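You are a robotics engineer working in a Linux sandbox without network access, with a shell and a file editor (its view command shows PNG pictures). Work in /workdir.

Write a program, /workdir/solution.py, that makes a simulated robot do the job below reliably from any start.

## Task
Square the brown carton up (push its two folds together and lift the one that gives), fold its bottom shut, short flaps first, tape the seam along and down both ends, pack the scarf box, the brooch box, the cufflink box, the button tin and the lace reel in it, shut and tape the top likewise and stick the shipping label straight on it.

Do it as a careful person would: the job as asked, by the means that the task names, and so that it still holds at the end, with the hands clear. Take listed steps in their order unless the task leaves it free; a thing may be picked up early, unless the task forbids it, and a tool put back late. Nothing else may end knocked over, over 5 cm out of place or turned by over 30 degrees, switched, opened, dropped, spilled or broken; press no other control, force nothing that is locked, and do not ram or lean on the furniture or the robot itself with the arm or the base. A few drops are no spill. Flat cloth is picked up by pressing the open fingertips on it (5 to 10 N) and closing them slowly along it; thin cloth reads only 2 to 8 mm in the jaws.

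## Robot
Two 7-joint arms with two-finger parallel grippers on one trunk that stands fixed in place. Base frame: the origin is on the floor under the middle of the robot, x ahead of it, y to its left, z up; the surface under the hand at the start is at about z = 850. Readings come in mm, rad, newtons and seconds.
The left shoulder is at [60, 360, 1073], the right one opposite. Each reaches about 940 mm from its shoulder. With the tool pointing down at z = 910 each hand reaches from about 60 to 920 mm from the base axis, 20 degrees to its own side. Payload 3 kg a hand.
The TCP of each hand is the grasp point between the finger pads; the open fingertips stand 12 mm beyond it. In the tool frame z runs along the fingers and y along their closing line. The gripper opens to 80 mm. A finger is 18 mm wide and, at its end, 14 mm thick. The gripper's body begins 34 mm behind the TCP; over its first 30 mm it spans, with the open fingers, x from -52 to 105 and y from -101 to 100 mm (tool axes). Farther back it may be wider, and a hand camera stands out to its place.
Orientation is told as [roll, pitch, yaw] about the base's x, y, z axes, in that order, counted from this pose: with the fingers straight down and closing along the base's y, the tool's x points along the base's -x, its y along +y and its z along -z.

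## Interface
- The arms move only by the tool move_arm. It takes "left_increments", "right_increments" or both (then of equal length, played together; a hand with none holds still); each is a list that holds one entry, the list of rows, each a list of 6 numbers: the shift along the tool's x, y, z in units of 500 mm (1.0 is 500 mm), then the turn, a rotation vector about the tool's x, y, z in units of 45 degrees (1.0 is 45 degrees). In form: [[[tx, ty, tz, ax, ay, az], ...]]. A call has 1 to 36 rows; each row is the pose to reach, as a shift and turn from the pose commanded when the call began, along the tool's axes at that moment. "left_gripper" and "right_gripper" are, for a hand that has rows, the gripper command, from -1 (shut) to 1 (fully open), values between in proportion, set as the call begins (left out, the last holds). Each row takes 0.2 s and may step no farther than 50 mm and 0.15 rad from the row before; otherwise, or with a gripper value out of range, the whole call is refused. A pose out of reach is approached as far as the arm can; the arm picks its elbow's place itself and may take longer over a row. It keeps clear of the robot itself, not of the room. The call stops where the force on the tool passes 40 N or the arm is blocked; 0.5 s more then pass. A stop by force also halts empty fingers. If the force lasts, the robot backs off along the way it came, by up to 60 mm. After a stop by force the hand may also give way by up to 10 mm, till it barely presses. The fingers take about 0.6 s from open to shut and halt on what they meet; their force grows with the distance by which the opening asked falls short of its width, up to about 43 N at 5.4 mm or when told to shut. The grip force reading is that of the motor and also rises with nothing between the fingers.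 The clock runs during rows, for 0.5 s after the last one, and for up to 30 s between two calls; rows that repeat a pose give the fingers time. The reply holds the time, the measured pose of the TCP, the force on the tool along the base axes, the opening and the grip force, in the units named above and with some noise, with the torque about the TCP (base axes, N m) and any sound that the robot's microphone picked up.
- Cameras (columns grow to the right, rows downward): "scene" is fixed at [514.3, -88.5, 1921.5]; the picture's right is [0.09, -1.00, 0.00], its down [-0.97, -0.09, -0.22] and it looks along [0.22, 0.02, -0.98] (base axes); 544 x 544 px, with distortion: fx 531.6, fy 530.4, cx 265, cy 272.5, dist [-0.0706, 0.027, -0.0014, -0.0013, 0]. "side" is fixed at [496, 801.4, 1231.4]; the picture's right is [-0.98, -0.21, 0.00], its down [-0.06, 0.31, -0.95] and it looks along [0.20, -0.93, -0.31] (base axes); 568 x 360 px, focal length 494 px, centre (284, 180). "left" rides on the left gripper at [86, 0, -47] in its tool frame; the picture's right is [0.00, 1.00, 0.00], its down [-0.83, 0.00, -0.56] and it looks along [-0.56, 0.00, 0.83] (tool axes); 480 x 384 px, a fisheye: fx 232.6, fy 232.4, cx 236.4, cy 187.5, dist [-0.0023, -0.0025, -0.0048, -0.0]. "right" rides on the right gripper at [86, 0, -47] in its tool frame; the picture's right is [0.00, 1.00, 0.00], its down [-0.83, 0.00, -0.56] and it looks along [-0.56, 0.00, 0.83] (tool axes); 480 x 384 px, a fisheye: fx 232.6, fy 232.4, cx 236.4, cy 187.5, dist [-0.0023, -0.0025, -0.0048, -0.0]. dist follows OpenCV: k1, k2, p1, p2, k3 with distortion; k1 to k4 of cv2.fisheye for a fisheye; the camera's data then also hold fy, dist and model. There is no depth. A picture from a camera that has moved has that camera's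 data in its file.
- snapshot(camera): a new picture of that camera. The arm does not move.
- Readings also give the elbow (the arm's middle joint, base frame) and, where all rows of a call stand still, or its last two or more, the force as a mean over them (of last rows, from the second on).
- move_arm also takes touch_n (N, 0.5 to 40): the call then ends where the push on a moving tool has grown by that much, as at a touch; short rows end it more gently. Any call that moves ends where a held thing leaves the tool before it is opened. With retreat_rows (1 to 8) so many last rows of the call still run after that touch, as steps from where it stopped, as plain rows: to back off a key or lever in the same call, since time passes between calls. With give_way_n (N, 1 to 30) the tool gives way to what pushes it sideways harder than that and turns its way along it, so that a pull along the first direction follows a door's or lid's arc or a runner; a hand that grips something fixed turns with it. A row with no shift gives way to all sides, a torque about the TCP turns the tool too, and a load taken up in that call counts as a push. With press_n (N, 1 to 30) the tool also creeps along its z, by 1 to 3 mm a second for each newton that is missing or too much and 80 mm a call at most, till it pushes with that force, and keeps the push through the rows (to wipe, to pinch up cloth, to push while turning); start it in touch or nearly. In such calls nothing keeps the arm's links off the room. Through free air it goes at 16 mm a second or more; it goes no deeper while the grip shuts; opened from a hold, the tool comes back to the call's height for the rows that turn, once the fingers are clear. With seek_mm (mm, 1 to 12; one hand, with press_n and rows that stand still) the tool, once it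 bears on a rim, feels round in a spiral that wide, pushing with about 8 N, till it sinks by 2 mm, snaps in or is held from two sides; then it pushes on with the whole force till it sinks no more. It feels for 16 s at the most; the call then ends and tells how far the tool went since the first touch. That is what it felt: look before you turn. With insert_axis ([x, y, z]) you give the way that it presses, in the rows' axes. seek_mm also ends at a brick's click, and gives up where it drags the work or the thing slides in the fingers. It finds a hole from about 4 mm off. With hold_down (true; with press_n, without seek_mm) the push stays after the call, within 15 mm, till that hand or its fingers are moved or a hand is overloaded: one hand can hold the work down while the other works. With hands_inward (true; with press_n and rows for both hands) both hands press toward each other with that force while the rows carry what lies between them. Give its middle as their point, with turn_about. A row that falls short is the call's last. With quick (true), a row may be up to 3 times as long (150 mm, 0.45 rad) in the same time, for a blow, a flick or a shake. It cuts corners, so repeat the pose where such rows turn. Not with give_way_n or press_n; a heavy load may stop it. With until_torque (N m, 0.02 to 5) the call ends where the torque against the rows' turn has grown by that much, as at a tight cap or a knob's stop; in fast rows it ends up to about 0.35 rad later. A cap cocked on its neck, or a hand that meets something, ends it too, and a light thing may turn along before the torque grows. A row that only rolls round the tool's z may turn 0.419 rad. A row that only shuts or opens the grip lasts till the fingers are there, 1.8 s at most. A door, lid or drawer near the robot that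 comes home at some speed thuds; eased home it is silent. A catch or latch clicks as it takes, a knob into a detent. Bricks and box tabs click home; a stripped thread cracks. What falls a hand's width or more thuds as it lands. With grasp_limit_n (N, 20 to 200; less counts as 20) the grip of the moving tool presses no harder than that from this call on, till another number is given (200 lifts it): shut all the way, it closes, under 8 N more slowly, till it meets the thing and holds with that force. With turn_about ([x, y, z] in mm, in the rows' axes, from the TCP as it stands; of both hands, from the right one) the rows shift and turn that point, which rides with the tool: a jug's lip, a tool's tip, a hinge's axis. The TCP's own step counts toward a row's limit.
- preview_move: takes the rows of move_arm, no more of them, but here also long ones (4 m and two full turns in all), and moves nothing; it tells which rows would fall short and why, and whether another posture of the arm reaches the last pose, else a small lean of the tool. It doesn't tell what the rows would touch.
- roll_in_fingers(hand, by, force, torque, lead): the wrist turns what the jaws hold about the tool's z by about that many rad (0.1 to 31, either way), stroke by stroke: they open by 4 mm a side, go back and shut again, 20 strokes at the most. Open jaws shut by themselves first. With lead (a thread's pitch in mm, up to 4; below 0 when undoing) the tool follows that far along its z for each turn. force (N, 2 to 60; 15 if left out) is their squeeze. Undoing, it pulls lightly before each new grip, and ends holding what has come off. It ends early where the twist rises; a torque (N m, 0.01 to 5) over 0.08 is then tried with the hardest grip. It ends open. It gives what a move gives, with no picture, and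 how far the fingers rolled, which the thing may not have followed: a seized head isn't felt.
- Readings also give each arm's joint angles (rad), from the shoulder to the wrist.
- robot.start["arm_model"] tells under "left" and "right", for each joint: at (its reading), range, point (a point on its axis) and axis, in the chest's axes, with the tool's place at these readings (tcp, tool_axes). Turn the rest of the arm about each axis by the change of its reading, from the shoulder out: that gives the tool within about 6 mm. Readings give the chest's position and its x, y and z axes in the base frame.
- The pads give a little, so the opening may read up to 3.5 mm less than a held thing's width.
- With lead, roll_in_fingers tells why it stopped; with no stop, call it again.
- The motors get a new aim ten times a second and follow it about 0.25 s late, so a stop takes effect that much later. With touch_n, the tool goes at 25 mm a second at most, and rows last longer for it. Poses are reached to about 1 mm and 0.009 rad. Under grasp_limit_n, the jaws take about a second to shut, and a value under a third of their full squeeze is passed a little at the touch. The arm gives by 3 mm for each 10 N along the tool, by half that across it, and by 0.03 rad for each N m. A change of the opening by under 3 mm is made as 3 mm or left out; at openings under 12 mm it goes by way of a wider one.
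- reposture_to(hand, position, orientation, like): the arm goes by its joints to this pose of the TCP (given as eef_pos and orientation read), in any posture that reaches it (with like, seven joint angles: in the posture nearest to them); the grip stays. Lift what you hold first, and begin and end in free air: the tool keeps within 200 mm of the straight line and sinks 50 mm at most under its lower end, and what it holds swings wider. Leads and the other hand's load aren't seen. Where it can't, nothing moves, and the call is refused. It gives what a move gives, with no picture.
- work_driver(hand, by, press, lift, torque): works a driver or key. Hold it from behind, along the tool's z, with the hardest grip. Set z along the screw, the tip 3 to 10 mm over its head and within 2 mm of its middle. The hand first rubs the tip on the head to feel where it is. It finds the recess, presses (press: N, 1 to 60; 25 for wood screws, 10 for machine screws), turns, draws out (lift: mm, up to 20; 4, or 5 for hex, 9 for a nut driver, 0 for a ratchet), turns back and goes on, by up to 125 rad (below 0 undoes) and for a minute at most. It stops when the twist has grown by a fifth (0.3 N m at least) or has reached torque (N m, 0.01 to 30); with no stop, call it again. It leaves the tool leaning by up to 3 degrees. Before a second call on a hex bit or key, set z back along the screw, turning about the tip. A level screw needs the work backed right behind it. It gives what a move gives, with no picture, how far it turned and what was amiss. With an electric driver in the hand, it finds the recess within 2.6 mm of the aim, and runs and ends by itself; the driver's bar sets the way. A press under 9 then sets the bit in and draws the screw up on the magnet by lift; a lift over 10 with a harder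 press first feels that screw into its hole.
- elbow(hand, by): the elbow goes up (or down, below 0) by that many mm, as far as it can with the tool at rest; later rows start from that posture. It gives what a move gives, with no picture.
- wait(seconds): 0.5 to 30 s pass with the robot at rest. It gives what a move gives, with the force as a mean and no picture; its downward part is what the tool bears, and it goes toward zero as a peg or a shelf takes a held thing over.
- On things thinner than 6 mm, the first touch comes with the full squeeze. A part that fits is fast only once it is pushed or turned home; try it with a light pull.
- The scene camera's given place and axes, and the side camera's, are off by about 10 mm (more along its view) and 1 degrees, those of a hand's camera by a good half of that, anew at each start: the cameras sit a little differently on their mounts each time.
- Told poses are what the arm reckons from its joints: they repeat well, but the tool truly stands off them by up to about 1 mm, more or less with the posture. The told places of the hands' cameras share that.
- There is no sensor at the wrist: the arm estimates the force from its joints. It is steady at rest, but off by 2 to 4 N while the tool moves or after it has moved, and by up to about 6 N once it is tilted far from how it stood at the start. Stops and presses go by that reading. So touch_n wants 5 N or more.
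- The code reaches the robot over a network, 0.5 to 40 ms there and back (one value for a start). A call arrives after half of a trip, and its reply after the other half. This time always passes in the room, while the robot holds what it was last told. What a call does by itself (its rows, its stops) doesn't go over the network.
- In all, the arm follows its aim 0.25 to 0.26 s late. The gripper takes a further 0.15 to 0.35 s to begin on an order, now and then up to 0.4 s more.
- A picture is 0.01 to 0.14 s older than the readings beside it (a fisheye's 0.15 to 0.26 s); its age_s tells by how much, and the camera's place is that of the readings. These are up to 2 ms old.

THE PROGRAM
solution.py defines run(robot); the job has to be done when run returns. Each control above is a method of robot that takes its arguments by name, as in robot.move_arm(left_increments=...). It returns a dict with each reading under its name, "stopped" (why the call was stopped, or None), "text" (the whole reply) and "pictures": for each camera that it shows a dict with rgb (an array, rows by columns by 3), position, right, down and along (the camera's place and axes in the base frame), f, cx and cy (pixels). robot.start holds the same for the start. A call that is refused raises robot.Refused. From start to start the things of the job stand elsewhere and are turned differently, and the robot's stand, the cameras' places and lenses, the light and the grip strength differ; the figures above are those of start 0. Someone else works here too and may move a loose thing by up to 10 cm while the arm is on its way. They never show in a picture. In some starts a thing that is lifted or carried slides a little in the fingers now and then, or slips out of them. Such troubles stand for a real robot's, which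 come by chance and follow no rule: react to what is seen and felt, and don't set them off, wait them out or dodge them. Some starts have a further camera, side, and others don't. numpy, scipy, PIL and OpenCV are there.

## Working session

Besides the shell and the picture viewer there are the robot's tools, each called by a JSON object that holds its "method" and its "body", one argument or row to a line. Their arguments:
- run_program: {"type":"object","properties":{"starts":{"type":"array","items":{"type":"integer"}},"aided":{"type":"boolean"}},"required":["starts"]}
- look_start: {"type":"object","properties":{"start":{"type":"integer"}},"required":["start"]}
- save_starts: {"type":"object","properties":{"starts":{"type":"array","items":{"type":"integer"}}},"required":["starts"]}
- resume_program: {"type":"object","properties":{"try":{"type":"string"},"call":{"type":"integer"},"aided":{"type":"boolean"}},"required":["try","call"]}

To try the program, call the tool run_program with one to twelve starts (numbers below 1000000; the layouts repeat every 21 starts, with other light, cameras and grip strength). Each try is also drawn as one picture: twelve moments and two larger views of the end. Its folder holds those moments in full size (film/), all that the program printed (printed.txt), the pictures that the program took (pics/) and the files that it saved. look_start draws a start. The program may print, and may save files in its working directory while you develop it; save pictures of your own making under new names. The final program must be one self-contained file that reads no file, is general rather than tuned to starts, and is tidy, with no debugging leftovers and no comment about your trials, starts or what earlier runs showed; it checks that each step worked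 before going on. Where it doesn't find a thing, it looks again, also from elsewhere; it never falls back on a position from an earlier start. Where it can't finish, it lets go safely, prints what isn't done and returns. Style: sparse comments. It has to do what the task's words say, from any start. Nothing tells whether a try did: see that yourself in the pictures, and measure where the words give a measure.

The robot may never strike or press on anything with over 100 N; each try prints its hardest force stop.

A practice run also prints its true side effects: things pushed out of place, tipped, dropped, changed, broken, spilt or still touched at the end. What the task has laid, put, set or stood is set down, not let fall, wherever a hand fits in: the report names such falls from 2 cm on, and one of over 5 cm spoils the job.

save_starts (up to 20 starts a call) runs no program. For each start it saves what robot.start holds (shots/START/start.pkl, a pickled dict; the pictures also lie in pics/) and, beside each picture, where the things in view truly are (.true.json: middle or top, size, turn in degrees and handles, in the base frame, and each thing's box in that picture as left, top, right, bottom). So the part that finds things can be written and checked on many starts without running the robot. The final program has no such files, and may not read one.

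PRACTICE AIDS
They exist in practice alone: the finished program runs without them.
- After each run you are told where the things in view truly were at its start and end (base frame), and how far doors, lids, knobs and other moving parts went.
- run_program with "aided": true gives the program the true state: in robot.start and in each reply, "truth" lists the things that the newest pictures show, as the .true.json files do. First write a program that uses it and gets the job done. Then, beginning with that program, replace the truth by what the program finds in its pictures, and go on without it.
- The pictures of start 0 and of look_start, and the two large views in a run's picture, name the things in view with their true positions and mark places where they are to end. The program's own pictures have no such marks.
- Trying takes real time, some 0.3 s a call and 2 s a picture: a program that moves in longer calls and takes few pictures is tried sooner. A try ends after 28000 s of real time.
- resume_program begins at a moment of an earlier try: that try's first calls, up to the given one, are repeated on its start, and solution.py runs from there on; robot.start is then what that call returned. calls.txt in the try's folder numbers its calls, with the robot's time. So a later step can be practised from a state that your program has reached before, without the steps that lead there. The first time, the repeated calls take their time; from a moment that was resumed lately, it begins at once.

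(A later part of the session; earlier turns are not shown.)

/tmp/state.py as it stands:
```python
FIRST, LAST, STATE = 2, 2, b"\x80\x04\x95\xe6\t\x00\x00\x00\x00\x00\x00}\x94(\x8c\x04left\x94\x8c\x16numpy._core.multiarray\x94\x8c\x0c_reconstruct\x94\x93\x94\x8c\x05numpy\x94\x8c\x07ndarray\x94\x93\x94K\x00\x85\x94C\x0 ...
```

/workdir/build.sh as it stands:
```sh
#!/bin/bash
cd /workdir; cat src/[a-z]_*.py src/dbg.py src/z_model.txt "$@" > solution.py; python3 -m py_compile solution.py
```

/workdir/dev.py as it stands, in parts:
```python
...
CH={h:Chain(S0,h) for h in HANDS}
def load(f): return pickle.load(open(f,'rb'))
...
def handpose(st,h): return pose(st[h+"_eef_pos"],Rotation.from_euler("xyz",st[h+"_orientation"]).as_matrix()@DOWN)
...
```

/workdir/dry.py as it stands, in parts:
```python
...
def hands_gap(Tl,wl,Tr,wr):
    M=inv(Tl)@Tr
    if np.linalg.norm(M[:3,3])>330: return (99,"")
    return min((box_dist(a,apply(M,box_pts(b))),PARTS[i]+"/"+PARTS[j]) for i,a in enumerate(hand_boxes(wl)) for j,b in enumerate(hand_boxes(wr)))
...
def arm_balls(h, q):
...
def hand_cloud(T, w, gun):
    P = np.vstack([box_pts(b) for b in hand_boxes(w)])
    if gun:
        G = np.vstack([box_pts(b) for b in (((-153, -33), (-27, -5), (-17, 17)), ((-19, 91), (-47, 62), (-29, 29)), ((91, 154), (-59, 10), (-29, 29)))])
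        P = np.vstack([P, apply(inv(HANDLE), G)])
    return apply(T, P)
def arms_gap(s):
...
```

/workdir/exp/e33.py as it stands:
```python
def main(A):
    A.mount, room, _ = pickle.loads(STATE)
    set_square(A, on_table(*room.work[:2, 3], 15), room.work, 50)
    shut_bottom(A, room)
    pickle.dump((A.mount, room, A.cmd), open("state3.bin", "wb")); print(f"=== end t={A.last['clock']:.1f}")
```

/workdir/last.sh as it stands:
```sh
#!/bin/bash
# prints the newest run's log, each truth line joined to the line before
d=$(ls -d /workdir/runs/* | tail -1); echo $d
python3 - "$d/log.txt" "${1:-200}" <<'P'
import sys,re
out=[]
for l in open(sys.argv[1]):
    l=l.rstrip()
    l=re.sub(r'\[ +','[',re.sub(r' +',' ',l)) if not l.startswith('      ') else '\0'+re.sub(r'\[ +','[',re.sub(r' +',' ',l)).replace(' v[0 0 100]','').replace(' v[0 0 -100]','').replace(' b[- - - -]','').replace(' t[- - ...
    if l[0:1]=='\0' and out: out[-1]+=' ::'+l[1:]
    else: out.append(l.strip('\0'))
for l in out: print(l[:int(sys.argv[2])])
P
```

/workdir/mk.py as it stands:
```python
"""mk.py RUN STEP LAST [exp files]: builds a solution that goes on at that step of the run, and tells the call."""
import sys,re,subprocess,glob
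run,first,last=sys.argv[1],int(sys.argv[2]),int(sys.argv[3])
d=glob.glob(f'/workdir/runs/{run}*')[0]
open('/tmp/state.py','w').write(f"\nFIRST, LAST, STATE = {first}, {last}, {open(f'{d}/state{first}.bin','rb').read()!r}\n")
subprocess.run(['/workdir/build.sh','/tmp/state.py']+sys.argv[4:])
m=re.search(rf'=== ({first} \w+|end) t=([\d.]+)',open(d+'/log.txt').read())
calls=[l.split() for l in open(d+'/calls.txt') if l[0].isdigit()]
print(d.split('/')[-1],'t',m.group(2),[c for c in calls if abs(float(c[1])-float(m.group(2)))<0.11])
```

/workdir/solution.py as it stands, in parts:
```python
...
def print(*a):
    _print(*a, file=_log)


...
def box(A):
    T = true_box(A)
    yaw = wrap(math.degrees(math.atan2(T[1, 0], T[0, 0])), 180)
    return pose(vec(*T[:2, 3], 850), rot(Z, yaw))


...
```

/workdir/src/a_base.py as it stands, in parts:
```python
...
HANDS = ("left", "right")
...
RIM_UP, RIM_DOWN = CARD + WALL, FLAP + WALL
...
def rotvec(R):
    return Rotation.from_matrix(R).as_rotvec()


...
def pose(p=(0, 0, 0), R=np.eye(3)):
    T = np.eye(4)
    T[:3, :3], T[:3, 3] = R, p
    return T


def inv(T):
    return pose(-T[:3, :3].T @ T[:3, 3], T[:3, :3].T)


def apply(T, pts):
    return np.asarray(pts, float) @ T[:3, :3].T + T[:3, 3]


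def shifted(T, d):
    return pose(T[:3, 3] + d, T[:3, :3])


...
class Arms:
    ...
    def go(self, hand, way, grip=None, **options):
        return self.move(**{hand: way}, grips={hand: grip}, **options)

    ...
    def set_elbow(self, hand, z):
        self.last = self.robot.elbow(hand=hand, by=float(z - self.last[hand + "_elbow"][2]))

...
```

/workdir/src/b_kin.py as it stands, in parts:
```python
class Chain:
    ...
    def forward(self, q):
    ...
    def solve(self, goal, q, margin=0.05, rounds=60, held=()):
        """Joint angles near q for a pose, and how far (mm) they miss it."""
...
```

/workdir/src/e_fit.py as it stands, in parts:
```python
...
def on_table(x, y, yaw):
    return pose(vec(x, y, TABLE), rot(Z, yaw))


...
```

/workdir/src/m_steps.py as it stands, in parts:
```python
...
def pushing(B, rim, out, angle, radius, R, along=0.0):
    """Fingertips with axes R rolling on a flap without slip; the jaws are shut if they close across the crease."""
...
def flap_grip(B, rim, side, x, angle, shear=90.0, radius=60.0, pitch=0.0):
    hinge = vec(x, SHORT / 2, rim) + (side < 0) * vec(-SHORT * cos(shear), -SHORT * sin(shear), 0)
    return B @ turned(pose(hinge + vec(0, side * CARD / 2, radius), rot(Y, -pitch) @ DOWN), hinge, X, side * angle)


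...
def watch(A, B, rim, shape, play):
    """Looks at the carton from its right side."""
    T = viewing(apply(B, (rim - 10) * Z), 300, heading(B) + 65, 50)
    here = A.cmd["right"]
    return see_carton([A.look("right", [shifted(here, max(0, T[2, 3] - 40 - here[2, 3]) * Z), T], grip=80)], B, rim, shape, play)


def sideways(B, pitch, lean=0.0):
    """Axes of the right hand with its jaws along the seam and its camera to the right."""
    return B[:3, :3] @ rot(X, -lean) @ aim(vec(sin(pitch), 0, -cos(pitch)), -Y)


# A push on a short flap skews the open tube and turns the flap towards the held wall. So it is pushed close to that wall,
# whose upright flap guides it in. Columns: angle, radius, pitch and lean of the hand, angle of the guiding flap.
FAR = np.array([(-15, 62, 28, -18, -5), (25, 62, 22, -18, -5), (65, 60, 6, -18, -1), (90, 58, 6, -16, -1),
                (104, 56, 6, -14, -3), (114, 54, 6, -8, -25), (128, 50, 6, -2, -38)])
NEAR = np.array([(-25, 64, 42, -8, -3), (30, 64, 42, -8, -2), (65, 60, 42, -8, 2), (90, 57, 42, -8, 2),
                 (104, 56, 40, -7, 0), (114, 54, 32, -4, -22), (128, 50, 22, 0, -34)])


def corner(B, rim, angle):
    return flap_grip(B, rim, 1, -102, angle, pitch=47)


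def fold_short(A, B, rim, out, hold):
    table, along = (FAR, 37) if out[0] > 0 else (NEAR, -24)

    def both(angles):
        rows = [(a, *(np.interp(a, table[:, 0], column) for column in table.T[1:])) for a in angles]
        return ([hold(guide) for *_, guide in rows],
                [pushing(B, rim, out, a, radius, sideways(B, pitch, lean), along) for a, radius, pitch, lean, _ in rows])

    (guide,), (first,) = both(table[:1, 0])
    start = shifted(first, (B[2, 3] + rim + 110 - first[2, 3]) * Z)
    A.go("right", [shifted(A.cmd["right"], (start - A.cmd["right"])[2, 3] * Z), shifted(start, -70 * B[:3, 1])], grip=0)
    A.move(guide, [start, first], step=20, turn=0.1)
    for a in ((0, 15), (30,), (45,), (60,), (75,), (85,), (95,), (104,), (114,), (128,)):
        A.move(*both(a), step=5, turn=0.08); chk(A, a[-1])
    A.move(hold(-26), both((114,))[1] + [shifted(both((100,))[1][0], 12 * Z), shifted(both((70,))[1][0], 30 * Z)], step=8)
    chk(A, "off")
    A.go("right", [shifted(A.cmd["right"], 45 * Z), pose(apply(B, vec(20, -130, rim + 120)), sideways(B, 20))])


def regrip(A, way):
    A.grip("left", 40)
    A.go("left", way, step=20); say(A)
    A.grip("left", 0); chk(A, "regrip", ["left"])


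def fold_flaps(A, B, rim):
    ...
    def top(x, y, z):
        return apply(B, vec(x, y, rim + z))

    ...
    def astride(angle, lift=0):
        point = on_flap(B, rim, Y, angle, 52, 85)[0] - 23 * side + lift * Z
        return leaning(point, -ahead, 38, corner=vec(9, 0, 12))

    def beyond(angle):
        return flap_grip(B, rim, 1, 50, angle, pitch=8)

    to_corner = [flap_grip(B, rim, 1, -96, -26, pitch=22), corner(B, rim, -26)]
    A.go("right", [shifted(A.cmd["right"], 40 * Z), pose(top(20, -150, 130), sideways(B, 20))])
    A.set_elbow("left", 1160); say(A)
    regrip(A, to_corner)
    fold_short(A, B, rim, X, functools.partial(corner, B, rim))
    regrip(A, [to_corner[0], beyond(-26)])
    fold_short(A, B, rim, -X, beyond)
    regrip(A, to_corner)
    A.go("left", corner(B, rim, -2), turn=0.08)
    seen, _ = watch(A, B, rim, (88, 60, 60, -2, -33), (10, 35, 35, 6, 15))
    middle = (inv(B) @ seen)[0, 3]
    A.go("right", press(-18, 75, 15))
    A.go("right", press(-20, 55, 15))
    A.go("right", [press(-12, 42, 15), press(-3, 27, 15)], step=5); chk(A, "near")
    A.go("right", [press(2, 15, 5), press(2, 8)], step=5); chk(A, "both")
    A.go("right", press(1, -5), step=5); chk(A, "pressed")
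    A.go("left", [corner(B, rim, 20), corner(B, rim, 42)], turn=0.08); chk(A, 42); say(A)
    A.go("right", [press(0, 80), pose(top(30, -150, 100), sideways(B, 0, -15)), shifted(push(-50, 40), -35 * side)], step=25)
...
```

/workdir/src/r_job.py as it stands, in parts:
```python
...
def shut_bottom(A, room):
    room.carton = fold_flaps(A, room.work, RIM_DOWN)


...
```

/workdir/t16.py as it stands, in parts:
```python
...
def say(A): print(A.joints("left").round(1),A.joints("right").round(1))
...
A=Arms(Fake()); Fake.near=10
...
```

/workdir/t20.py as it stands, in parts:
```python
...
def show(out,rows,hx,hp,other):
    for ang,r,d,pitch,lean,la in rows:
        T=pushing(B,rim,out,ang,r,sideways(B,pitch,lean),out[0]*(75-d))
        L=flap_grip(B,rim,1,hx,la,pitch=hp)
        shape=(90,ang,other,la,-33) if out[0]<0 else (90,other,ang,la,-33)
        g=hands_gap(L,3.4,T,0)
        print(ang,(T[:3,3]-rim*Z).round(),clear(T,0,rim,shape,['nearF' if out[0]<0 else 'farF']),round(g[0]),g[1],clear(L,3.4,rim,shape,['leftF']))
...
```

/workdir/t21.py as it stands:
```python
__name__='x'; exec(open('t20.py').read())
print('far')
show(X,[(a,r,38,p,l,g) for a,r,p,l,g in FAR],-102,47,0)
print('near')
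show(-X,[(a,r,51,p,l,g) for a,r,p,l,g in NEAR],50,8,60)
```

```bash
cd /workdir && python3 - <<'E'
s=open('src/m_steps.py').read()
a=s.index('    def beyond(angle)'); b=s.index('    A.go("left", corner(B, rim, -2), turn=0.08)\n    seen, _ = watch(A, B, rim, (88, 60, 60')
s=s[:a]+'''    A.go("right", [shifted(A.cmd["right"], 40 * Z), pose(top(20, -150, 130), sideways(B, 20))])
    for out, x, pitch in ((X, -87, 14), (-X, 50, 8)):
        hold = functools.partial(flap_grip, B, rim, 1, x, pitch=pitch)
        regrip(A, hold(-26))
        fold_short(A, B, rim, out, hold)
    A.set_elbow("left", 1160); say(A)
    regrip(A, [flap_grip(B, rim, 1, -96, -26, pitch=22), corner(B, rim, -26)])
'''+s[b:]
s=s.replace('(30, 64, 42, -8, -2), (65, 60, 42, -8, 2), (90, 57, 42, -8, 2),','(30, 64, 42, -8, -2), (65, 60, 42, -8, 2), (90, 57, 42, -7, 2),').replace('(104, 56, 40, -7, 0)','(104, 56, 40, -6, 0)').replace('(NEAR, -24)','(NEAR, -21)').replace('(FAR, 37)','(FAR, 35)')
open('src/m_steps.py','w').write(s)
s=open('t21.py').read().replace('-102,47','-87,14').replace('r,38','r,40').replace('r,51','r,54'); open('t21.py','w').write(s)
E
python3 t21.py; python3 t16.py 1 551 -543 2>&1 | cut -c1-220; python3 t16.py 2 585 -426 | grep -v '^\[' | cut -c1-220; python3 mk.py 064 2 2 exp/e33.py
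```

```text
far
-15 [140.  30.  85.] [] 63 black/bar []
25 [90. 30. 82.] [] 34 black/bar []
65 [57. 31. 43.] [] 26 bar/bar []
90 [51. 31. 12.] ['cam/rightF 3', 'black/leftF 6'] 17 bar/bar []
104 [53. 32. -1.] ['cam/rightF 0', 'black/leftF 4'] 22 bar/bar []
114 [57. 34. -7.] ['cam/rightF 6'] 43 bar/bar []
128 [ 64.  35. -13.] [] 54 f2/bar []
near
-25 [-165.   21.   65.] [] 67 cam/bar []
30 [-92.  21.  65.] [] 32 cam/bar []
65 [-67.  18.  37.] ['black/leftF 6', 'cam/rightF 8'] 18 cam/black []
90 [-65.  19.  18.] ['cam/rightF 0', 'black/leftF 6'] 26 cam/bar []
104 [-65.  19.   7.] ['cam/rightF -2', 'black/leftF 6'] 29 cam/bar []
114 [-67.  20.   0.] ['cam/rightF -2'] 37 bar/bar []
128 [-71.  21.  -7.] ['cam/rightF 4'] 40 bar/bar []
[700.   -83.15 -90.  ] [676.   -53.15 -11.  ]
== open_carton 6.9 1
== shut_bottom 102.49999999999999 33
[-0.9  0.5  1.5  2.1 -0.1  0.6  0.4] [ 0.   0.   0.3  1.9 -0.2  0.9 -1. ]
[-0.3  0.8  1.   1.4 -0.3  1.   0.4] [ 0.   0.1  0.3  1.9 -0.2  0.9 -0.9]
  ~~ arms 7 left j6/hand row 5/8 fold_short:192:A.move(guide, [start, first], step=20, turn=0.1)
  ~~ arms 3 left j6/hand row 12/12 fold_short:194:A.move(*both(a), step=5, turn=0.08); chk(A, a[-1])
  ~~ arms 3 left j6/hand row 2/5 fold_short:194:A.move(*both(a), step=5, turn=0.08); chk(A, a[-1])
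  ~~ arms 8 left j6/hand row 2/5 fold_short:194:A.move(*both(a), step=5, turn=0.08); chk(A, a[-1])
[-0.5  1.3  1.6  1.3 -1.   1.3  0.7] [-0.3  0.1  0.6  1.9 -0.3  0.9 -0.9]
[-1.1  1.1  1.7  2.3 -1.9  0.7  1.6] [-0.3  0.1  0.6  1.9 -0.3  0.9 -0.9]
  ~~ hands 9 black/bar fold_flaps:237:A.go("left", [corner(B, rim, 20), corner(B, rim, 42)], turn=
[-0.4  0.6  1.4  2.1 -1.7  1.4  1.1] [-0.2  0.5  0.7  1.6 -0.4  1.2 -0.8]
== tape_bottom 199.79999999999995 88
== turn_up 299.7 129
== fill 357.20000000000016 150
== shut_top 461.70000000000016 195
[-0.6  0.3  1.1  2.2  0.2  0.5  0.1] [-0.2  0.1  0.5  2.  -0.3  0.7 -0.9]
[-0.2  0.7  0.7  1.5 -0.1  0.9  0.2] [-0.2  0.1  0.5  2.  -0.4  0.7 -0.8]
  ~~ arms 5 left j6/hand row 5/8 fold_short:192:A.move(guide, [start, first], step=20, turn=0.1)
  ~~ arms -1 left j6/hand row 12/12 fold_short:194:A.move(*both(a), step=5, turn=0.08); chk(A, a[-1])
  ~~ arms -1 left j6/hand row 2/5 fold_short:194:A.move(*both(a), step=5, turn=0.08); chk(A, a[-1])
  ~~ arms 5 left j6/hand row 2/5 fold_short:194:A.move(*both(a), step=5, turn=0.08); chk(A, a[-1])
  ~~ arms 4 left j6/j6 row 3/3 fold_short:194:A.move(*both(a), step=5, turn=0.08); chk(A, a[-1])
  ~~ arms 2 left j6/j6 row 2/2 fold_short:194:A.move(*both(a), step=5, turn=0.08); chk(A, a[-1])
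  ~~ arms 3 left j6/j6 row 2/2 fold_short:194:A.move(*both(a), step=5, turn=0.08); chk(A, a[-1])
  ~~ arms 8 left j6/j6 row 2/2 fold_short:194:A.move(*both(a), step=5, turn=0.08); chk(A, a[-1])
[-0.5  1.2  1.4  1.4 -0.9  1.1  0.6] [-0.7  0.2  1.1  2.  -0.5  0.8 -0.7]
[-1.   0.8  1.4  2.2 -2.1  0.4  2. ] [-0.7  0.2  1.1  2.  -0.5  0.8 -0.7]
  ~~ hands 9 black/bar fold_flaps:237:A.go("left", [corner(B, rim, 20), corner(B, rim, 42)], turn=
[-0.2  0.5  1.1  2.1 -1.7  1.3  1.3] [-0.3  0.7  0.9  1.7 -0.6  1.2 -0.6]
== tape_top 573.2000000000004 256
== label 673.8000000000003 298
== open_carton 6.9 1
== shut_bottom 99.09999999999998 33
  ~~ arms 5 left j6/hand row 5/8 fold_short:192:A.move(guide, [start, first], step=20, turn=0.1)
  ~~ arms -0 left j6/hand row 12/12 fold_short:194:A.move(*both(a), step=5, turn=0.08); chk(A, a[-1])
  ~~ arms -0 left j6/hand row 2/5 fold_short:194:A.move(*both(a), step=5, turn=0.08); chk(A, a[-1])
  ~~ arms 5 left j6/hand row 2/5 fold_short:194:A.move(*both(a), step=5, turn=0.08); chk(A, a[-1])
  ~~ hands 9 black/bar fold_flaps:237:A.go("left", [corner(B, rim, 20), corner(B, rim, 42)], turn=
== tape_bottom 196.39999999999995 88
== turn_up 295.8999999999999 129
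== fill 353.80000000000007 150
== shut_top 481.7 199
  ~~ arms 4 left j6/hand row 5/8 fold_short:192:A.move(guide, [start, first], step=20, turn=0.1)
  ~~ arms -2 left j6/hand row 12/12 fold_short:194:A.move(*both(a), step=5, turn=0.08); chk(A, a[-1])
  ~~ arms -2 left j6/hand row 2/5 fold_short:194:A.move(*both(a), step=5, turn=0.08); chk(A, a[-1])
  ~~ arms 3 left j6/hand row 2/5 fold_short:194:A.move(*both(a), step=5, turn=0.08); chk(A, a[-1])
  ~~ arms 7 left j6/j6 row 3/3 fold_short:194:A.move(*both(a), step=5, turn=0.08); chk(A, a[-1])
  ~~ arms 4 left j6/j6 row 2/2 fold_short:194:A.move(*both(a), step=5, turn=0.08); chk(A, a[-1])
  ~~ arms 6 left j6/j6 row 2/2 fold_short:194:A.move(*both(a), step=5, turn=0.08); chk(A, a[-1])
  ~~ hands 9 black/bar fold_flaps:237:A.go("left", [corner(B, rim, 20), corner(B, rim, 42)], turn=
== tape_top 593.2 260
== label 693.3999999999999 302
064_start1 t 136.7 [['64', '136.7', 's', 'move_arm']]
```

```bash
cd /workdir && cat > t22.py <<'E'
__name__='x'; exec(open('t20.py').read())
from types import SimpleNamespace as NS
for (cx,cy),rim in (((676,-53),RIM_DOWN),((700,-40),RIM_UP),((700,-40),RIM_DOWN)):
  B=on_table(cx,cy,-11)
  for x,p in ((50,8),(60,0),(75,8),(75,0),(90,10)):
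    res=[]
    for a,r,pi,l,g in list(NEAR[:4])+[(10,64,42,-8,-2)]:
        L=flap_grip(B,rim,1,x,g,pitch=p); R=pushing(B,rim,-X,a,r,sideways(B,pi,l),-21)
        ql,e=CH['left'].solve(L,(-.3,.8,1,1.4,-.3,1,.4)); qr,e2=CH['right'].solve(R,(-.3,.1,.6,1.9,-.3,.9,-.9))
        res.append((*arms_gap(NS(q={'left':ql,'right':qr},T={'left':L,'right':R},w={'left':3,'right':0},gun=False)),a))
    print(x,p,min(res),ql.round(1),round(e),apply(inv(B),CH['left'].forward(ql)[1][5]).round()-rim*Z)
E
python3 t22.py
```

```text
50 8 (np.float64(2.7013293594346663), 'left j6/hand', 10) [-0.   0.8  0.8  1.1 -0.5  1.3  0.5] 0 [-55.  129.  252.6]
60 0 (np.float64(-0.919807542050151), 'left paddle/hand', np.int64(65)) [ 0.2  1.   0.7  0.6 -0.6  1.6  0.4] 0 [-21.  121.  265.6]
75 8 (np.float64(4.8528480822039555), 'left j6/hand', np.int64(30)) [ 0.1  0.9  0.7  0.9 -0.6  1.4  0.5] 0 [-32.  125.  252.6]
75 0 (np.float64(-2.755067400276161), 'left paddle/hand', np.int64(65)) [0.4 1.  0.  0.5 0.  1.6 0.3] 9 [-20.  112.  261.6]
90 10 (np.float64(4.011420020457997), 'left j6/hand', np.int64(30)) [ 0.1  0.9  0.7  0.8 -0.6  1.4  0.4] 0 [-24.  124.  248.6]
50 8 (np.float64(1.5031193267762717), 'left j6/hand', 10) [ 0.   0.9  0.7  1.1 -0.6  1.2  0.5] 0 [-55.  127.  252.1]
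60 0 (np.float64(16.5577995781387), 'left paddle/hand', np.int64(65)) [ 0.2  1.1  0.7  0.7 -0.6  1.5  0.4] 0 [-21.  120.  265.1]
75 8 (np.float64(3.767342764604379), 'left j6/hand', np.int64(30)) [ 0.1  1.   0.7  0.9 -0.6  1.3  0.4] 0 [-33.  124.  252.1]
75 0 (np.float64(1.0837804854785844), 'left paddle/hand', np.int64(65)) [0.4 1.1 0.  0.5 0.  1.5 0.2] 7 [-19.  109.  263.1]
90 10 (np.float64(3.090039191800365), 'left j6/hand', np.int64(30)) [ 0.1  1.   0.7  0.8 -0.6  1.3  0.4] 0 [-25.  122.  248.1]
50 8 (np.float64(-0.629670281413091), 'left j6/hand', 10) [ 0.   0.8  0.8  1.  -0.6  1.3  0.5] 0 [-57.  125.  252.6]
60 0 (np.float64(-12.359658742159176), 'left paddle/hand', np.int64(65)) [0.4 1.  0.  0.5 0.  1.6 0.2] 11 [-37.  110.  261.6]
75 8 (np.float64(-9.377864169500334), 'left paddle/hand', np.int64(65)) [ 0.2  1.   0.7  0.6 -0.6  1.5  0.4] 0 [-35.  119.  252.6]
75 0 (np.float64(-11.326609571422313), 'left paddle/hand', np.int64(65)) [0.4 1.  0.  0.5 0.  1.6 0.2] 22 [-35.  113.  256.6]
90 10 (np.float64(-18.496669917795884), 'left paddle/hand', np.int64(65)) [ 0.4  1.   0.   0.5 -0.   1.4  0.3] 3 [-33.  108.  246.6]
```

```bash
cd /workdir && sed -i 's/(-25, 64, 42, -8, -3), (30, 64, 42, -8, -2), (65, 60, 42, -8, 2)/(-25, 64, 42, -20, -3), (30, 64, 42, -20, -2), (65, 60, 42, -14, 2)/' src/m_steps.py && python3 t21.py | tail -7; python3 t16.py 1 551 -543 2>&1 | grep -v '^\[' | cut -c1-120; python3 mk.py 064 2 2 exp/e33.py
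```

```text
-25 [-165.   21.   65.] [] 79 cam/bar []
30 [-92.  21.  65.] [] 39 cam/black []
65 [-67.  17.  36.] ['cam/rightF 1'] 17 cam/black []
90 [-65.  19.  18.] ['cam/rightF 0', 'black/leftF 6'] 26 cam/bar []
104 [-65.  19.   7.] ['cam/rightF -2', 'black/leftF 6'] 29 cam/bar []
114 [-67.  20.   0.] ['cam/rightF -2'] 37 bar/bar []
128 [-71.  21.  -7.] ['cam/rightF 4'] 40 bar/bar []
== open_carton 6.9 1
== shut_bottom 102.49999999999999 33
  ~~ hands 9 black/bar fold_flaps:237:A.go("left", [corner(B, rim, 20), corner(B, rim, 42)], turn=
== tape_bottom 199.99999999999997 88
== turn_up 299.9 129
== fill 357.40000000000015 150
== shut_top 461.90000000000015 195
  ~~ hands 9 black/bar fold_flaps:237:A.go("left", [corner(B, rim, 20), corner(B, rim, 42)], turn=
== tape_top 573.6000000000003 256
== label 674.2000000000002 298
064_start1 t 136.7 [['64', '136.7', 's', 'move_arm']]
```

{"method": "resume_program", "body": {
  "try": "064_start1",
  "call": 46,
  "aided": true
}}

```text
start 1: the program ran to its end; ended at 166 s after 32 calls; force stops 1, the hardest at 41 N; side effects: pc carton back bottom is still touched; pc carton right bottom is still touched; picture: runs/066_start1/film.png
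truly, at the start (base frame, mm): brown carton middle [735.0, -85.0, 852.0], turned -106.0 degrees; scarf box middle [646.0, 304.0, 872.0], turned 36.0 degrees; brown carton inside top [692.0, -73.0, 928.0], turned -106.0 degrees; brooch box middle [657.0, 207.0, 871.0], turned 36.0 degrees; cufflink box middle [735.0, 264.0, 873.0], turned 36.0 degrees; button tin middle [706.0, 140.0, 873.0], turned 36.0 degrees; lace reel middle [784.0, 197.0, 873.0], turned 36.0 degrees; shipping label middle [871.0, -428.0, 925.0], turned -84.0 degrees; brown carton back bottom flap middle [608.0, -204.0, 861.0], turned to 0.0 degrees (shut 90.0, open 0.0); brown carton back wall middle [693.0, -229.0, 861.0], turned to 178.0 degrees (shut 90.0, open 0.0); brown carton right bottom flap middle [602.0, -239.0, 854.0], turned to -0.0 degrees (shut 90.0, open 0.0); brown carton right wall middle [684.0, -263.0, 854.0], turned to 2.0 degrees (shut 90.0, open 0.0); brown carton front bottom flap middle [650.0, -60.0, 852.0], turned to 0.0 degrees (shut 90.0, open 0.0); brown carton back top flap middle [779.0, -254.0, 861.0], turned to 0.0 degrees (shut 90.0, open 0.0); brown carton left bottom flap middle [664.0, -28.0, 858.0], turned to 0.0 degrees (shut 90.0, open 0.0); brown carton right top flap middle [765.0, -286.0, 854.0], turned to -0.0 degrees (shut 90.0, open 0.0)
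truly, at the end (base frame, mm): brown carton middle [657.0, -124.0, 976.0], turned -11.0 degrees; scarf box middle [646.0, 304.0, 872.0], turned 36.0 degrees; brown carton inside top [671.0, -48.0, 1021.0], turned -11.0 degrees; brooch box middle [657.0, 207.0, 871.0], turned 36.0 degrees; cufflink box middle [735.0, 264.0, 873.0], turned 36.0 degrees; button tin middle [706.0, 140.0, 873.0], turned 36.0 degrees; lace reel middle [784.0, 197.0, 873.0], turned 36.0 degrees; shipping label middle [871.0, -428.0, 925.0], turned -84.0 degrees; brown carton right bottom flap middle [750.0, -61.0, 1038.0], turned to 67.9 degrees (shut 90.0, open 0.0); brown carton back bottom flap middle [692.0, 28.0, 1065.0], turned to -2.7 degrees (shut 90.0, open 0.0); brown carton left bottom flap middle [564.0, -28.0, 1061.0], turned to -0.5 degrees (shut 90.0, open 0.0); brown carton right wall middle [784.0, -69.0, 976.0], turned to 87.3 degrees (shut 90.0, open 0.0); brown carton back wall middle [692.0, 26.0, 976.0], turned to 92.7 degrees (shut 90.0, open 0.0); brown carton front bottom flap middle [653.0, -144.0, 1059.0], turned to -33.3 degrees (shut 90.0, open 0.0); brown carton left wall middle [564.0, -28.0, 976.0], turned to 87.3 degrees (shut 90.0, open 0.0); brown carton right top flap middle [784.0, -69.0, 892.0], turned to -0.0 degrees (shut 90.0, open 0.0)
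truly, parts that move: brown carton back bottom flap turns from 90 (shut) to 0 (open) degrees: 0 at the start, -68.1 to 0.4 on the way, -2.7 at the end; brown carton back wall turns from 90 (shut) to 0 (open) degrees: 178 at the start, 45 to 178 on the way, 92.7 at the end; brown carton right bottom flap turns from 90 (shut) to 0 (open) degrees: -0 at the start, -0 to 67.9 on the way, 67.9 at the end; brown carton right wall turns from 90 (shut) to 0 (open) degrees: 2 at the start, 2 to 135 on the way, 87.3 at the end; brown carton front bottom flap turns from 90 (shut) to 0 (open) degrees: 0 at the start, -68 to 0 on the way, -33.3 at the end; brown carton back top flap turns from 90 (shut) to 0 (open) degrees: 0 at the start, 0 to 1.9 on the way, 0.4 at the end; brown carton left bottom flap turns from 90 (shut) to 0 (open) degrees: 0 at the start, -0.5 to 0 on the way, -0.5 at the end; brown carton right top flap turns from 90 (shut) to 0 (open) degrees: -0 at the start, -0 to -0 on the way, -0 at the end
```

```bash
cd /workdir && ./last.sh 210
```

```text
/workdir/runs/066_start1
SEEN p2 carton [677.5 -52.2 14.1] [55 1 0 0 0] score 0.29 err [0.2 0.5 -0.6] [1. 1. 0. 0. 0.]
[both] t=121.4 | l [659 23 1086] e0.4/0.01 F[0.9 -1.4 1.1] w3.4 | r [538 -139 1086] e0.6/0.00 F[-0.9 2.7 0. ] w3.4 :: wall=54 b[L-0 R-0 F-0 B0] t[- - - B0] at [631.5 -49.5 976.3] yaw 14.4
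[sheared] t=129.0 | l [653 56 1080] e5.8/0.02 F[6.5 7.6 4.1] w3.9 | r [737 -88 1080] e5.7/0.02 F[-4. -6.9 6.3] w4.2 :: wall=135 b[L-0 R-0 F-26 B-27] t[- - - B2] at [727.8 -6.1 976.3] yaw 17.7
[square] t=132.5 | l [651 52 1079] e1.8/0.01 F[5. -0.8 3.3] w3.4 | r [635 -172 1078] e1.1/0.01 F[-0.6 3.2 2.4] w3.4 :: wall=88 b[L-0 R-0 F-30 B-29] t[- - - B1] at [676. -51.4 976.3] yaw 15.1
[-0.9 0.4 1.4 2.1 -0. 0.6 0.3] [0. 0. 0.2 1.9 -0.2 0.9 -1. ]
[regrip] t=150.9 | l [610 65 1081] e1.2/0.00 F[0.7 0.4 1.7] w3.4 :: wall=83 b[L-0 R-0 F-33 B-26] t[L0 - - B0] at [668. -51. 976.4] yaw -10.7
[15] t=157.6 | l [606 45 1087] e1.3/0.01 F[1.7 0.7 0.3] w3.4 | r [783 -44 1112] e1.0/0.00 F[3.1 1.1 1.2] w0.0 :: wall=79 b[L-0 R9 F-33 B-6] t[L0 - - -] at [662.5 -48.9 976.3] yaw -10.7
[30] t=158.9 | l [606 44 1086] e0.7/0.01 F[0.2 0.7 1.5] w3.4 | r [765 -40 1106] e1.0/0.00 F[5.6 2.1 2. ] w0.0 :: wall=79 b[L-0 R24 F-33 B-6] t[L0 - - -] at [662.4 -50.6 976.3] yaw -11.5
[45] t=160.2 | l [605 42 1086] e1.7/0.01 F[-0.6 1.1 2.4] w3.4 | r [751 -37 1095] e3.0/0.00 F[5.8 1.1 6.8] w0.0 :: wall=80 b[L-0 R38 F-33 B-5] t[- R-0 - -] at [661.2 -52.3 976.3] yaw -11.7
[60] t=161.7 | l [605 42 1086] e2.3/0.01 F[-3.8 5.1 1.4] w4.5 | r [742 -36 1084] e8.3/0.01 F[5. -2. 14.9] w0.0 :: wall=80 b[L-0 R48 F-33 B-8] t[- R-0 - -] at [660.5 -55. 976.4] yaw -11.6
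[75] t=163.5 | l [606 44 1085] e4.5/0.02 F[-2.3 9.9 1.4] w5.9 | r [735 -35 1073] e15.8/0.01 F[1.7 -6.7 27.9] w0.0 :: wall=80 b[L-0 R57 F-33 B-12] t[- R-0 - -] at [660.2 -56.8 976.3] yaw -11.7
FAILED ['main:1419', 'shut_bottom:1179', 'fold_flaps:862', 'fold_short:830', 'move:157'] stopped in row 3 (right hand): the force on the tool passed its limit at 41 N (the readings are from after the stop); the
[fail] t=165.3 STOP=row 3 (right hand): the force on the tool passed its limit | l [606 45 1086] e0.0/0.00 F[-1.9 2. 4.8] w3.4 | r [733 -36 1069] e0.0/0.00 F[3.5 0.8 4.2] w9.2
[-0.5 0.3 1.1 1.9 -0.4 0.9 0.6] [-0.5 1.1 1.4 1.4 -1. 1.2 -0.5] :: see wall=87 b[L-0 R68 F-33 B-3] t[- R-0 - -] at [674.2 -48.7 976.3] yaw -10.5
```

```bash
cd /workdir
python3 - <<'E'
s=open('src/m_steps.py').read()
a=s.index('# A push on a short flap'); b=s.index('def corner')
s=s[:a]+'''# A push on a short flap skews the open tube and turns the flap towards the held wall. So it is pushed close to that wall, whose
# upright flap guides it in, and the finger drifts off the guide. Columns: angle, radius, y, pitch, lean, angle of the guide.
FAR = np.array([(-15, 66, 37, 28, -18, -5), (20, 66, 37, 23, -18, -4), (50, 60, 26, 12, -10, -2), (78, 55, 16, 6, -4, -1),
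                (104, 54, 16, 6, 0, -1), (128, 50, 16, 6, 0, -10)])
NEAR = np.array([(-25, 64, 22, 42, -20, -3), (30, 64, 22, 42, -20, -2), (65, 60, 18, 42, -12, 2), (90, 57, 17, 42, -5, 2),
                 (104, 56, 17, 40, -3, 0), (128, 50, 17, 24, 0, -24)])


'''+s[b:]
s=s.replace('table, along = (FAR, 37) if out[0] > 0 else (NEAR, -24)','table = FAR if out[0] > 0 else NEAR').replace('table, along = (FAR, 35) if out[0] > 0 else (NEAR, -21)','table = FAR if out[0] > 0 else NEAR')
s=s.replace('sideways(B, pitch, lean), along) for a, radius, pitch, lean, _ in rows]','sideways(B, pitch, lean), out[0] * y) for a, radius, y, pitch, lean, _ in rows]')
open('src/m_steps.py','w').write(s)
E
cat > t21.py <<'E'
__name__='x'; exec(open('t20.py').read())
print('far')
show(X,[(a,r,75-y,p,l,g) for a,r,y,p,l,g in FAR],-87,14,0)
print('near')
show(-X,[(a,r,75-y,p,l,g) for a,r,y,p,l,g in NEAR],50,8,60)
E
python3 t21.py; python3 t16.py 1 551 -543 2>&1 | grep -v '^\[' | cut -c1-120 | head -8; cat runs/066*/calls.txt | sed -n 44,75p | tr '\n' ';'
```

```text
far
-15 [141.  32.  89.] [] 64 black/bar []
20 [94. 32. 88.] [] 33 black/bar []
50 [67. 23. 61.] [] 29 black/bar []
78 [56. 15. 27.] [] 23 bar/bar []
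104 [55. 16.  0.] ['black/leftF 8', 'cam/rightF 8'] 23 bar/bar []
128 [ 64.  16. -13.] ['cam/rightF 0'] 42 bar/bar []
near
-25 [-165.   22.   65.] [] 79 cam/bar []
30 [-92.  22.  65.] [] 39 cam/black []
65 [-67.  14.  36.] ['cam/rightF 1'] 17 cam/black []
90 [-65.  15.  18.] ['cam/rightF 0', 'black/leftF 8'] 27 cam/bar []
104 [-65.  16.   7.] ['cam/rightF -1', 'black/leftF 8'] 28 cam/bar []
128 [-72.  17.  -7.] ['cam/rightF 0'] 38 bar/bar []
== open_carton 6.9 1
== shut_bottom 102.49999999999999 33
  ~~ hands 9 black/bar fold_flaps:237:A.go("left", [corner(B, rim, 20), corner(B, rim, 42)], turn=
== tape_bottom 199.4 88
== turn_up 299.3 129
== fill 356.8000000000002 150
== shut_top 461.3000000000002 195
  ~~ hands 9 black/bar fold_flaps:237:A.go("left", [corner(B, rim, 20), corner(B, rim, 42)], turn=
44 88.2 s move_arm;45 95.9 s move_arm;46 97.2 s move_arm;47 99.2 s move_arm;48 100.1 s move_arm;49 101.1 s move_arm;50 104.5 s reposture_to;51 106.4 s move_arm;52 109.8 s reposture_to;53 111.7 s move_arm;54 111.8 s snapshot;55 111.9 s snapshot;56 116.5 s move_arm;57 118.5 s move_arm;58 121.4 s move_arm;59 129.0 s move_arm;60 132.5 s move_arm;61 136.9 s move_arm;62 138.8 s move_arm;63 140.6 s move_arm;64 142.1 s move_arm;65 145.6 s move_arm;66 147.5 s move_arm;67 149.2 s move_arm;68 150.9 s move_arm;69 152.8 s move_arm;70 155.0 s move_arm;71 157.6 s move_arm;72 158.9 s move_arm;73 160.2 s move_arm;74 161.7 s move_arm;75 163.5 s move_arm;
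```

```bash
cd /workdir && cat > exp/e34.py <<'E'
def main(A):
    A.mount, room, _ = pickle.loads(STATE)
    shut_bottom(A, room)
    pickle.dump((A.mount, room, A.cmd), open("state3.bin", "wb")); print(f"=== end t={A.last['clock']:.1f}")
USE_TRUTH = True
E
python3 mk.py 064 2 2 exp/e34.py
```

```text
064_start1 t 136.7 [['64', '136.7', 's', 'move_arm']]
```

{"method": "resume_program", "body": {
  "try": "066_start1",
  "call": 64,
  "aided": true
}}

```text
start 1: the program ran to its end; ended at 168 s after 15 calls; force stops 0; side effects: pc carton back bottom is still touched; pc carton right bottom is still touched; picture: runs/067_start1/film.png
truly, at the start (base frame, mm): brown carton middle [735.0, -85.0, 852.0], turned -106.0 degrees; scarf box middle [646.0, 304.0, 872.0], turned 36.0 degrees; brown carton inside top [692.0, -73.0, 928.0], turned -106.0 degrees; brooch box middle [657.0, 207.0, 871.0], turned 36.0 degrees; cufflink box middle [735.0, 264.0, 873.0], turned 36.0 degrees; button tin middle [706.0, 140.0, 873.0], turned 36.0 degrees; lace reel middle [784.0, 197.0, 873.0], turned 36.0 degrees; shipping label middle [871.0, -428.0, 925.0], turned -84.0 degrees; brown carton back bottom flap middle [608.0, -204.0, 861.0], turned to 0.0 degrees (shut 90.0, open 0.0); brown carton back wall middle [693.0, -229.0, 861.0], turned to 178.0 degrees (shut 90.0, open 0.0); brown carton right bottom flap middle [602.0, -239.0, 854.0], turned to -0.0 degrees (shut 90.0, open 0.0); brown carton right wall middle [684.0, -263.0, 854.0], turned to 2.0 degrees (shut 90.0, open 0.0); brown carton front bottom flap middle [650.0, -60.0, 852.0], turned to 0.0 degrees (shut 90.0, open 0.0); brown carton back top flap middle [779.0, -254.0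, 861.0], turned to 0.0 degrees (shut 90.0, open 0.0); brown carton left bottom flap middle [664.0, -28.0, 858.0], turned to 0.0 degrees (shut 90.0, open 0.0); brown carton right top flap middle [765.0, -286.0, 854.0], turned to -0.0 degrees (shut 90.0, open 0.0)
truly, at the end (base frame, mm): brown carton middle [646.0, -132.0, 977.0], turned -13.0 degrees; scarf box middle [646.0, 304.0, 872.0], turned 36.0 degrees; brown carton inside top [664.0, -57.0, 1021.0], turned -13.0 degrees; brooch box middle [657.0, 207.0, 871.0], turned 36.0 degrees; cufflink box middle [735.0, 264.0, 873.0], turned 36.0 degrees; button tin middle [706.0, 140.0, 873.0], turned 36.0 degrees; lace reel middle [784.0, 197.0, 873.0], turned 36.0 degrees; shipping label middle [871.0, -428.0, 925.0], turned -84.0 degrees; brown carton right bottom flap middle [740.0, -73.0, 1028.0], turned to 82.4 degrees (shut 90.0, open 0.0); brown carton back bottom flap middle [689.0, 18.0, 1065.0], turned to -3.2 degrees (shut 90.0, open 0.0); brown carton left bottom flap middle [558.0, -32.0, 1062.0], turned to -0.5 degrees (shut 90.0, open 0.0); brown carton right wall middle [776.0, -83.0, 976.0], turned to 87.2 degrees (shut 90.0, open 0.0); brown carton back wall middle [688.0, 16.0, 977.0], turned to 92.8 degrees (shut 90.0, open 0.0); brown carton left wall middle [559.0, -32.0, 977.0], turned to 87.2 degrees (shut 90.0, open 0.0); brown carton front bottom flap middle [642.0, -152.0, 1059.0], turned to -33.3 degrees (shut 90.0, open 0.0); brown carton right top flap middle [776.0, -84.0, 892.0], turned to -0.0 degrees (shut 90.0, open 0.0)
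truly, parts that move: brown carton back bottom flap turns from 90 (shut) to 0 (open) degrees: 0 at the start, -68.1 to 0.4 on the way, -3.2 at the end; brown carton back wall turns from 90 (shut) to 0 (open) degrees: 178 at the start, 45 to 178 on the way, 92.8 at the end; brown carton right bottom flap turns from 90 (shut) to 0 (open) degrees: -0 at the start, -0 to 82.4 on the way, 82.4 at the end; brown carton right wall turns from 90 (shut) to 0 (open) degrees: 2 at the start, 2 to 135 on the way, 87.2 at the end; brown carton front bottom flap turns from 90 (shut) to 0 (open) degrees: 0 at the start, -68 to 0 on the way, -33.3 at the end; brown carton back top flap turns from 90 (shut) to 0 (open) degrees: 0 at the start, -0.1 to 1.9 on the way, 0.3 at the end; brown carton left bottom flap turns from 90 (shut) to 0 (open) degrees: 0 at the start, -0.5 to 0 on the way, -0.5 at the end; brown carton right top flap turns from 90 (shut) to 0 (open) degrees: -0 at the start, -0 to -0 on the way, -0 at the end
```

```bash
cd /workdir && ./last.sh 210
```

```text
/workdir/runs/067_start1
[-0.9 0.4 1.4 2.1 -0. 0.6 0.3] [0. 0. 0.2 1.9 -0.2 0.9 -1. ]
[regrip] t=150.8 | l [610 64 1079] e1.4/0.01 F[2.5 0.8 1.4] w3.4 :: wall=83 b[L-0 R-0 F-33 B-26] t[L0 - - B0] at [667.6 -51. 976.5] yaw -10.7
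[15] t=157.6 | l [606 42 1085] e1.8/0.01 F[1.5 0.3 -0.2] w3.4 | r [781 -40 1116] e1.1/0.00 F[3.6 -0.1 1.5] w0.0 :: wall=80 b[L-0 R9 F-33 B-5] t[L0 - - -] at [663.6 -51.5 976.8] yaw -11.0
[30] t=158.9 | l [605 41 1084] e2.5/0.01 F[0.8 -0.5 -0.9] w3.4 | r [764 -39 1108] e1.9/0.01 F[4.5 2.6 4.2] w0.0 :: wall=82 b[L-0 R24 F-33 B-5] t[L0 - - -] at [662.4 -54.3 976.3] yaw -12.0
[45] t=160.3 | l [606 40 1084] e2.0/0.01 F[-0.2 -0.3 -0.3] w3.4 | r [751 -40 1094] e2.2/0.01 F[4.8 2.3 4.5] w0.0 :: wall=82 b[L-0 R39 F-33 B-4] t[- R-0 - -] at [662.6 -54.8 976.3] yaw -12.3
[60] t=162.0 | l [606 40 1085] e1.6/0.01 F[-0.6 -0.3 -0.1] w3.9 | r [740 -43 1080] e5.1/0.01 F[0.7 2.5 8.6] w0.0 :: wall=83 b[L-0 R52 F-33 B-6] t[- R-0 - -] at [662. -57.6 976.7] yaw -13.0
[75] t=163.9 | l [605 40 1084] e2.2/0.02 F[0. -1.1 -0.2] w3.9 | r [734 -46 1060] e3.3/0.00 F[0.5 1.9 6.4] w0.0 :: wall=86 b[L-0 R71 F-33 B-4] t[- R-0 - -] at [665.6 -58. 976.5] yaw -13.4
[85] t=166.0 | l [605 40 1084] e2.1/0.02 F[-0.9 -1.6 -0.2] w3.6 | r [733 -47 1048] e3.0/0.01 F[2.9 3.4 4.4] w0.0 :: wall=87 b[L-0 R82 F-33 B-3] t[- R-0 - -] at [667.2 -57.9 976.5] yaw -13.3
FAILED ['main:1418', 'shut_bottom:1179', 'fold_flaps:862', 'fold_short:830', 'move:157'] right hand out of reach, approached as far as the arm can: row 1 (row 1: the arm would meet the other arm; short by 4.0 m
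[fail] t=166.7 | l [605 40 1085] e2.0/0.02 F[0.2 -1.8 0. ] w3.6 | r [733 -47 1047] e0.0/0.00 F[0.7 1.9 4.7] w0.0 // right hand out of reach, approached as far as the arm can: row 1 (row 1: the arm would meet th
[-0.5 0.3 1.1 1.9 -0.4 0.9 0.6] [-0.3 1.4 1.7 1.2 -1.5 1.7 -0.4] :: see wall=87 b[L-0 R82 F-33 B-3] t[- R-0 - -] at [667.3 -57.9 976.5] yaw -13.3
```

```bash
cd /workdir
cat > t23.py <<'E'
__name__='x'; exec(open('t20.py').read())
from types import SimpleNamespace as NS
def gaps(st):
    q={h:np.array(st[h+'_joint angles']) for h in HANDS}
    balls={h:arm_balls(h,q[h]) for h in HANDS}; res={}
    for c,r,n in balls['left']:
        for c2,r2,n2 in balls['right']:
            res[n,n2]=min(res.get((n,n2),999),np.linalg.norm(c-c2)-r-r2)
    for h,o in (HANDS,HANDS[::-1]):
        cloud=hand_cloud(handpose(st,o),st[o+'_grip_width'],False)
        for c,r,n in balls[h]:
            k=(n,'hand') if h=='left' else ('hand',n)
            res[k]=min(res.get(k,999),np.linalg.norm(cloud-c,axis=1).min()-r)
    print(q['left'],q['right'],[(k,round(v)) for k,v in sorted(res.items(),key=lambda t:t[1])[:5]],hands_gap(handpose(st,'left'),3,handpose(st,'right'),0))
    for h in HANDS: print('  ',h,CH[h].forward(q[h])[1][[3,5,6]].round().tolist())
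for f in ('runs/067_start1','runs/066_start1','runs/064_start1'):
    gaps(load(sorted(glob.glob(f+'/p*scene.pkl'))[-1])['state'])
E
python3 t23.py; grep -h "out of reach" runs/067*/log.txt | tail -1 | cut -c150-700; ls runs/067*/ runs/067*/film
```

```text
[-0.5   0.27  1.11  1.93 -0.39  0.88  0.59] [-0.33  1.37  1.73  1.25 -1.49  1.7  -0.44] [(('hand', 'j7'), 62), (('hand', 'j6'), 63), (('j7', 'hand'), 70), (('hand', 'link6'), 70), (('j7', 'j7'), 78)] (np.float64(22.965565976069065), 'bar/bar')
   left [[199.0, 352.0, 1368.0], [498.0, 118.0, 1266.0], [583.0, 48.0, 1181.0]]
   right [[377.0, -382.0, 1150.0], [659.0, -125.0, 1244.0], [722.0, -50.0, 1145.0]]
[-0.51  0.26  1.11  1.93 -0.38  0.89  0.59] [-0.45  1.06  1.42  1.4  -1.01  1.22 -0.48] [(('j7', 'hand'), 63), (('hand', 'j7'), 74), (('hand', 'j6'), 76), (('hand', 'link6'), 83), (('j7', 'j7'), 91)] (np.float64(20.64245235320969), 'bar/bar')
   left [[198.0, 352.0, 1369.0], [499.0, 122.0, 1269.0], [584.0, 53.0, 1183.0]]
   right [[350.0, -410.0, 1216.0], [646.0, -154.0, 1240.0], [717.0, -61.0, 1165.0]]
[-0.02  0.    0.49  2.25 -1.13  0.18  1.34] [ 0.1   0.7   0.49  1.16 -0.43  1.32 -0.78] [(('hand', 'j6'), 120), (('hand', 'link6'), 127), (('hand', 'j7'), 130), (('j7', 'hand'), 137), (('j7', 'j6'), 152)] (np.float64(74.68976688686557), 'f2/bar')
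   left [[134.0, 323.0, 1389.0], [447.0, 166.0, 1211.0], [520.0, 61.0, 1157.0]]
   right [[314.0, -294.0, 1268.0], [659.0, -107.0, 1264.0], [742.0, -66.0, 1161.0]]
pproached as far as the arm can: row 1 (row 1: the arm would meet the other arm; short by 4.0 mm and 0.017 rad)
runs/067_start1/:
calls.txt
film
film.png
log.txt
p01_scene.pkl
p01_scene.png
pics
printed.txt
solution.py

runs/067_start1/film:
00_96s.png
01_101s.png
02_106s.png
03_116s.png
04_129s.png
05_137s.png
06_137s.png
07_146s.png
08_155s.png
09_164s.png
10_167s.png
11_168s.png
```

```bash
cd /workdir && tail -5 runs/067*/calls.txt; cat > exp/e35.py <<'E'
def main(A):
    import re
    B = on_table(676, -53, -11)
    def probe(tag, poses):
        back = inv(A.cmd["right"])
        rows = [[*map(float, S[:3, 3] / 500), *map(float, rotvec(S[:3, :3]) / (math.pi / 4))] for S in [back @ T for T in poses]]
        r = A.robot.preview_move(right_increments=[rows])
        print(tag, r["text"][:330].replace("\n", " / "))
    T = A.cmd["right"]; a, s = B[:3, 0], B[:3, 1]
    print(apply(inv(B), T[:3, 3]))
    for tag, d in (("down", -Z), ("back", -a), ("left", s), ("right", -s), ("up", Z)):
        probe(tag, [shifted(T, d * 2 * k) for k in range(1, 21)])
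    for tag, o in (("x+20 down", 20 * a), ("y-20 down", -20 * s), ("y-40 down", -40 * s)):
        probe(tag, [shifted(T, o - Z * 2 * k) for k in range(0, 30)])
    for tag, o in (("up20 back", 20 * Z), ("up40 back", 40 * Z), ("x+20 dn40 back", 20 * a - 40 * Z), ("y-40 back", -40 * s), ("y-80 back", -80 * s)):
        probe(tag, [shifted(T, o - a * 2 * k) for k in range(0, 30)])
E
./build.sh exp/e35.py
```

```text
75 163.9 s move_arm
76 166.0 s move_arm
77 166.7 s move_arm
78 166.7 s snapshot
79 167.8 s wait
```

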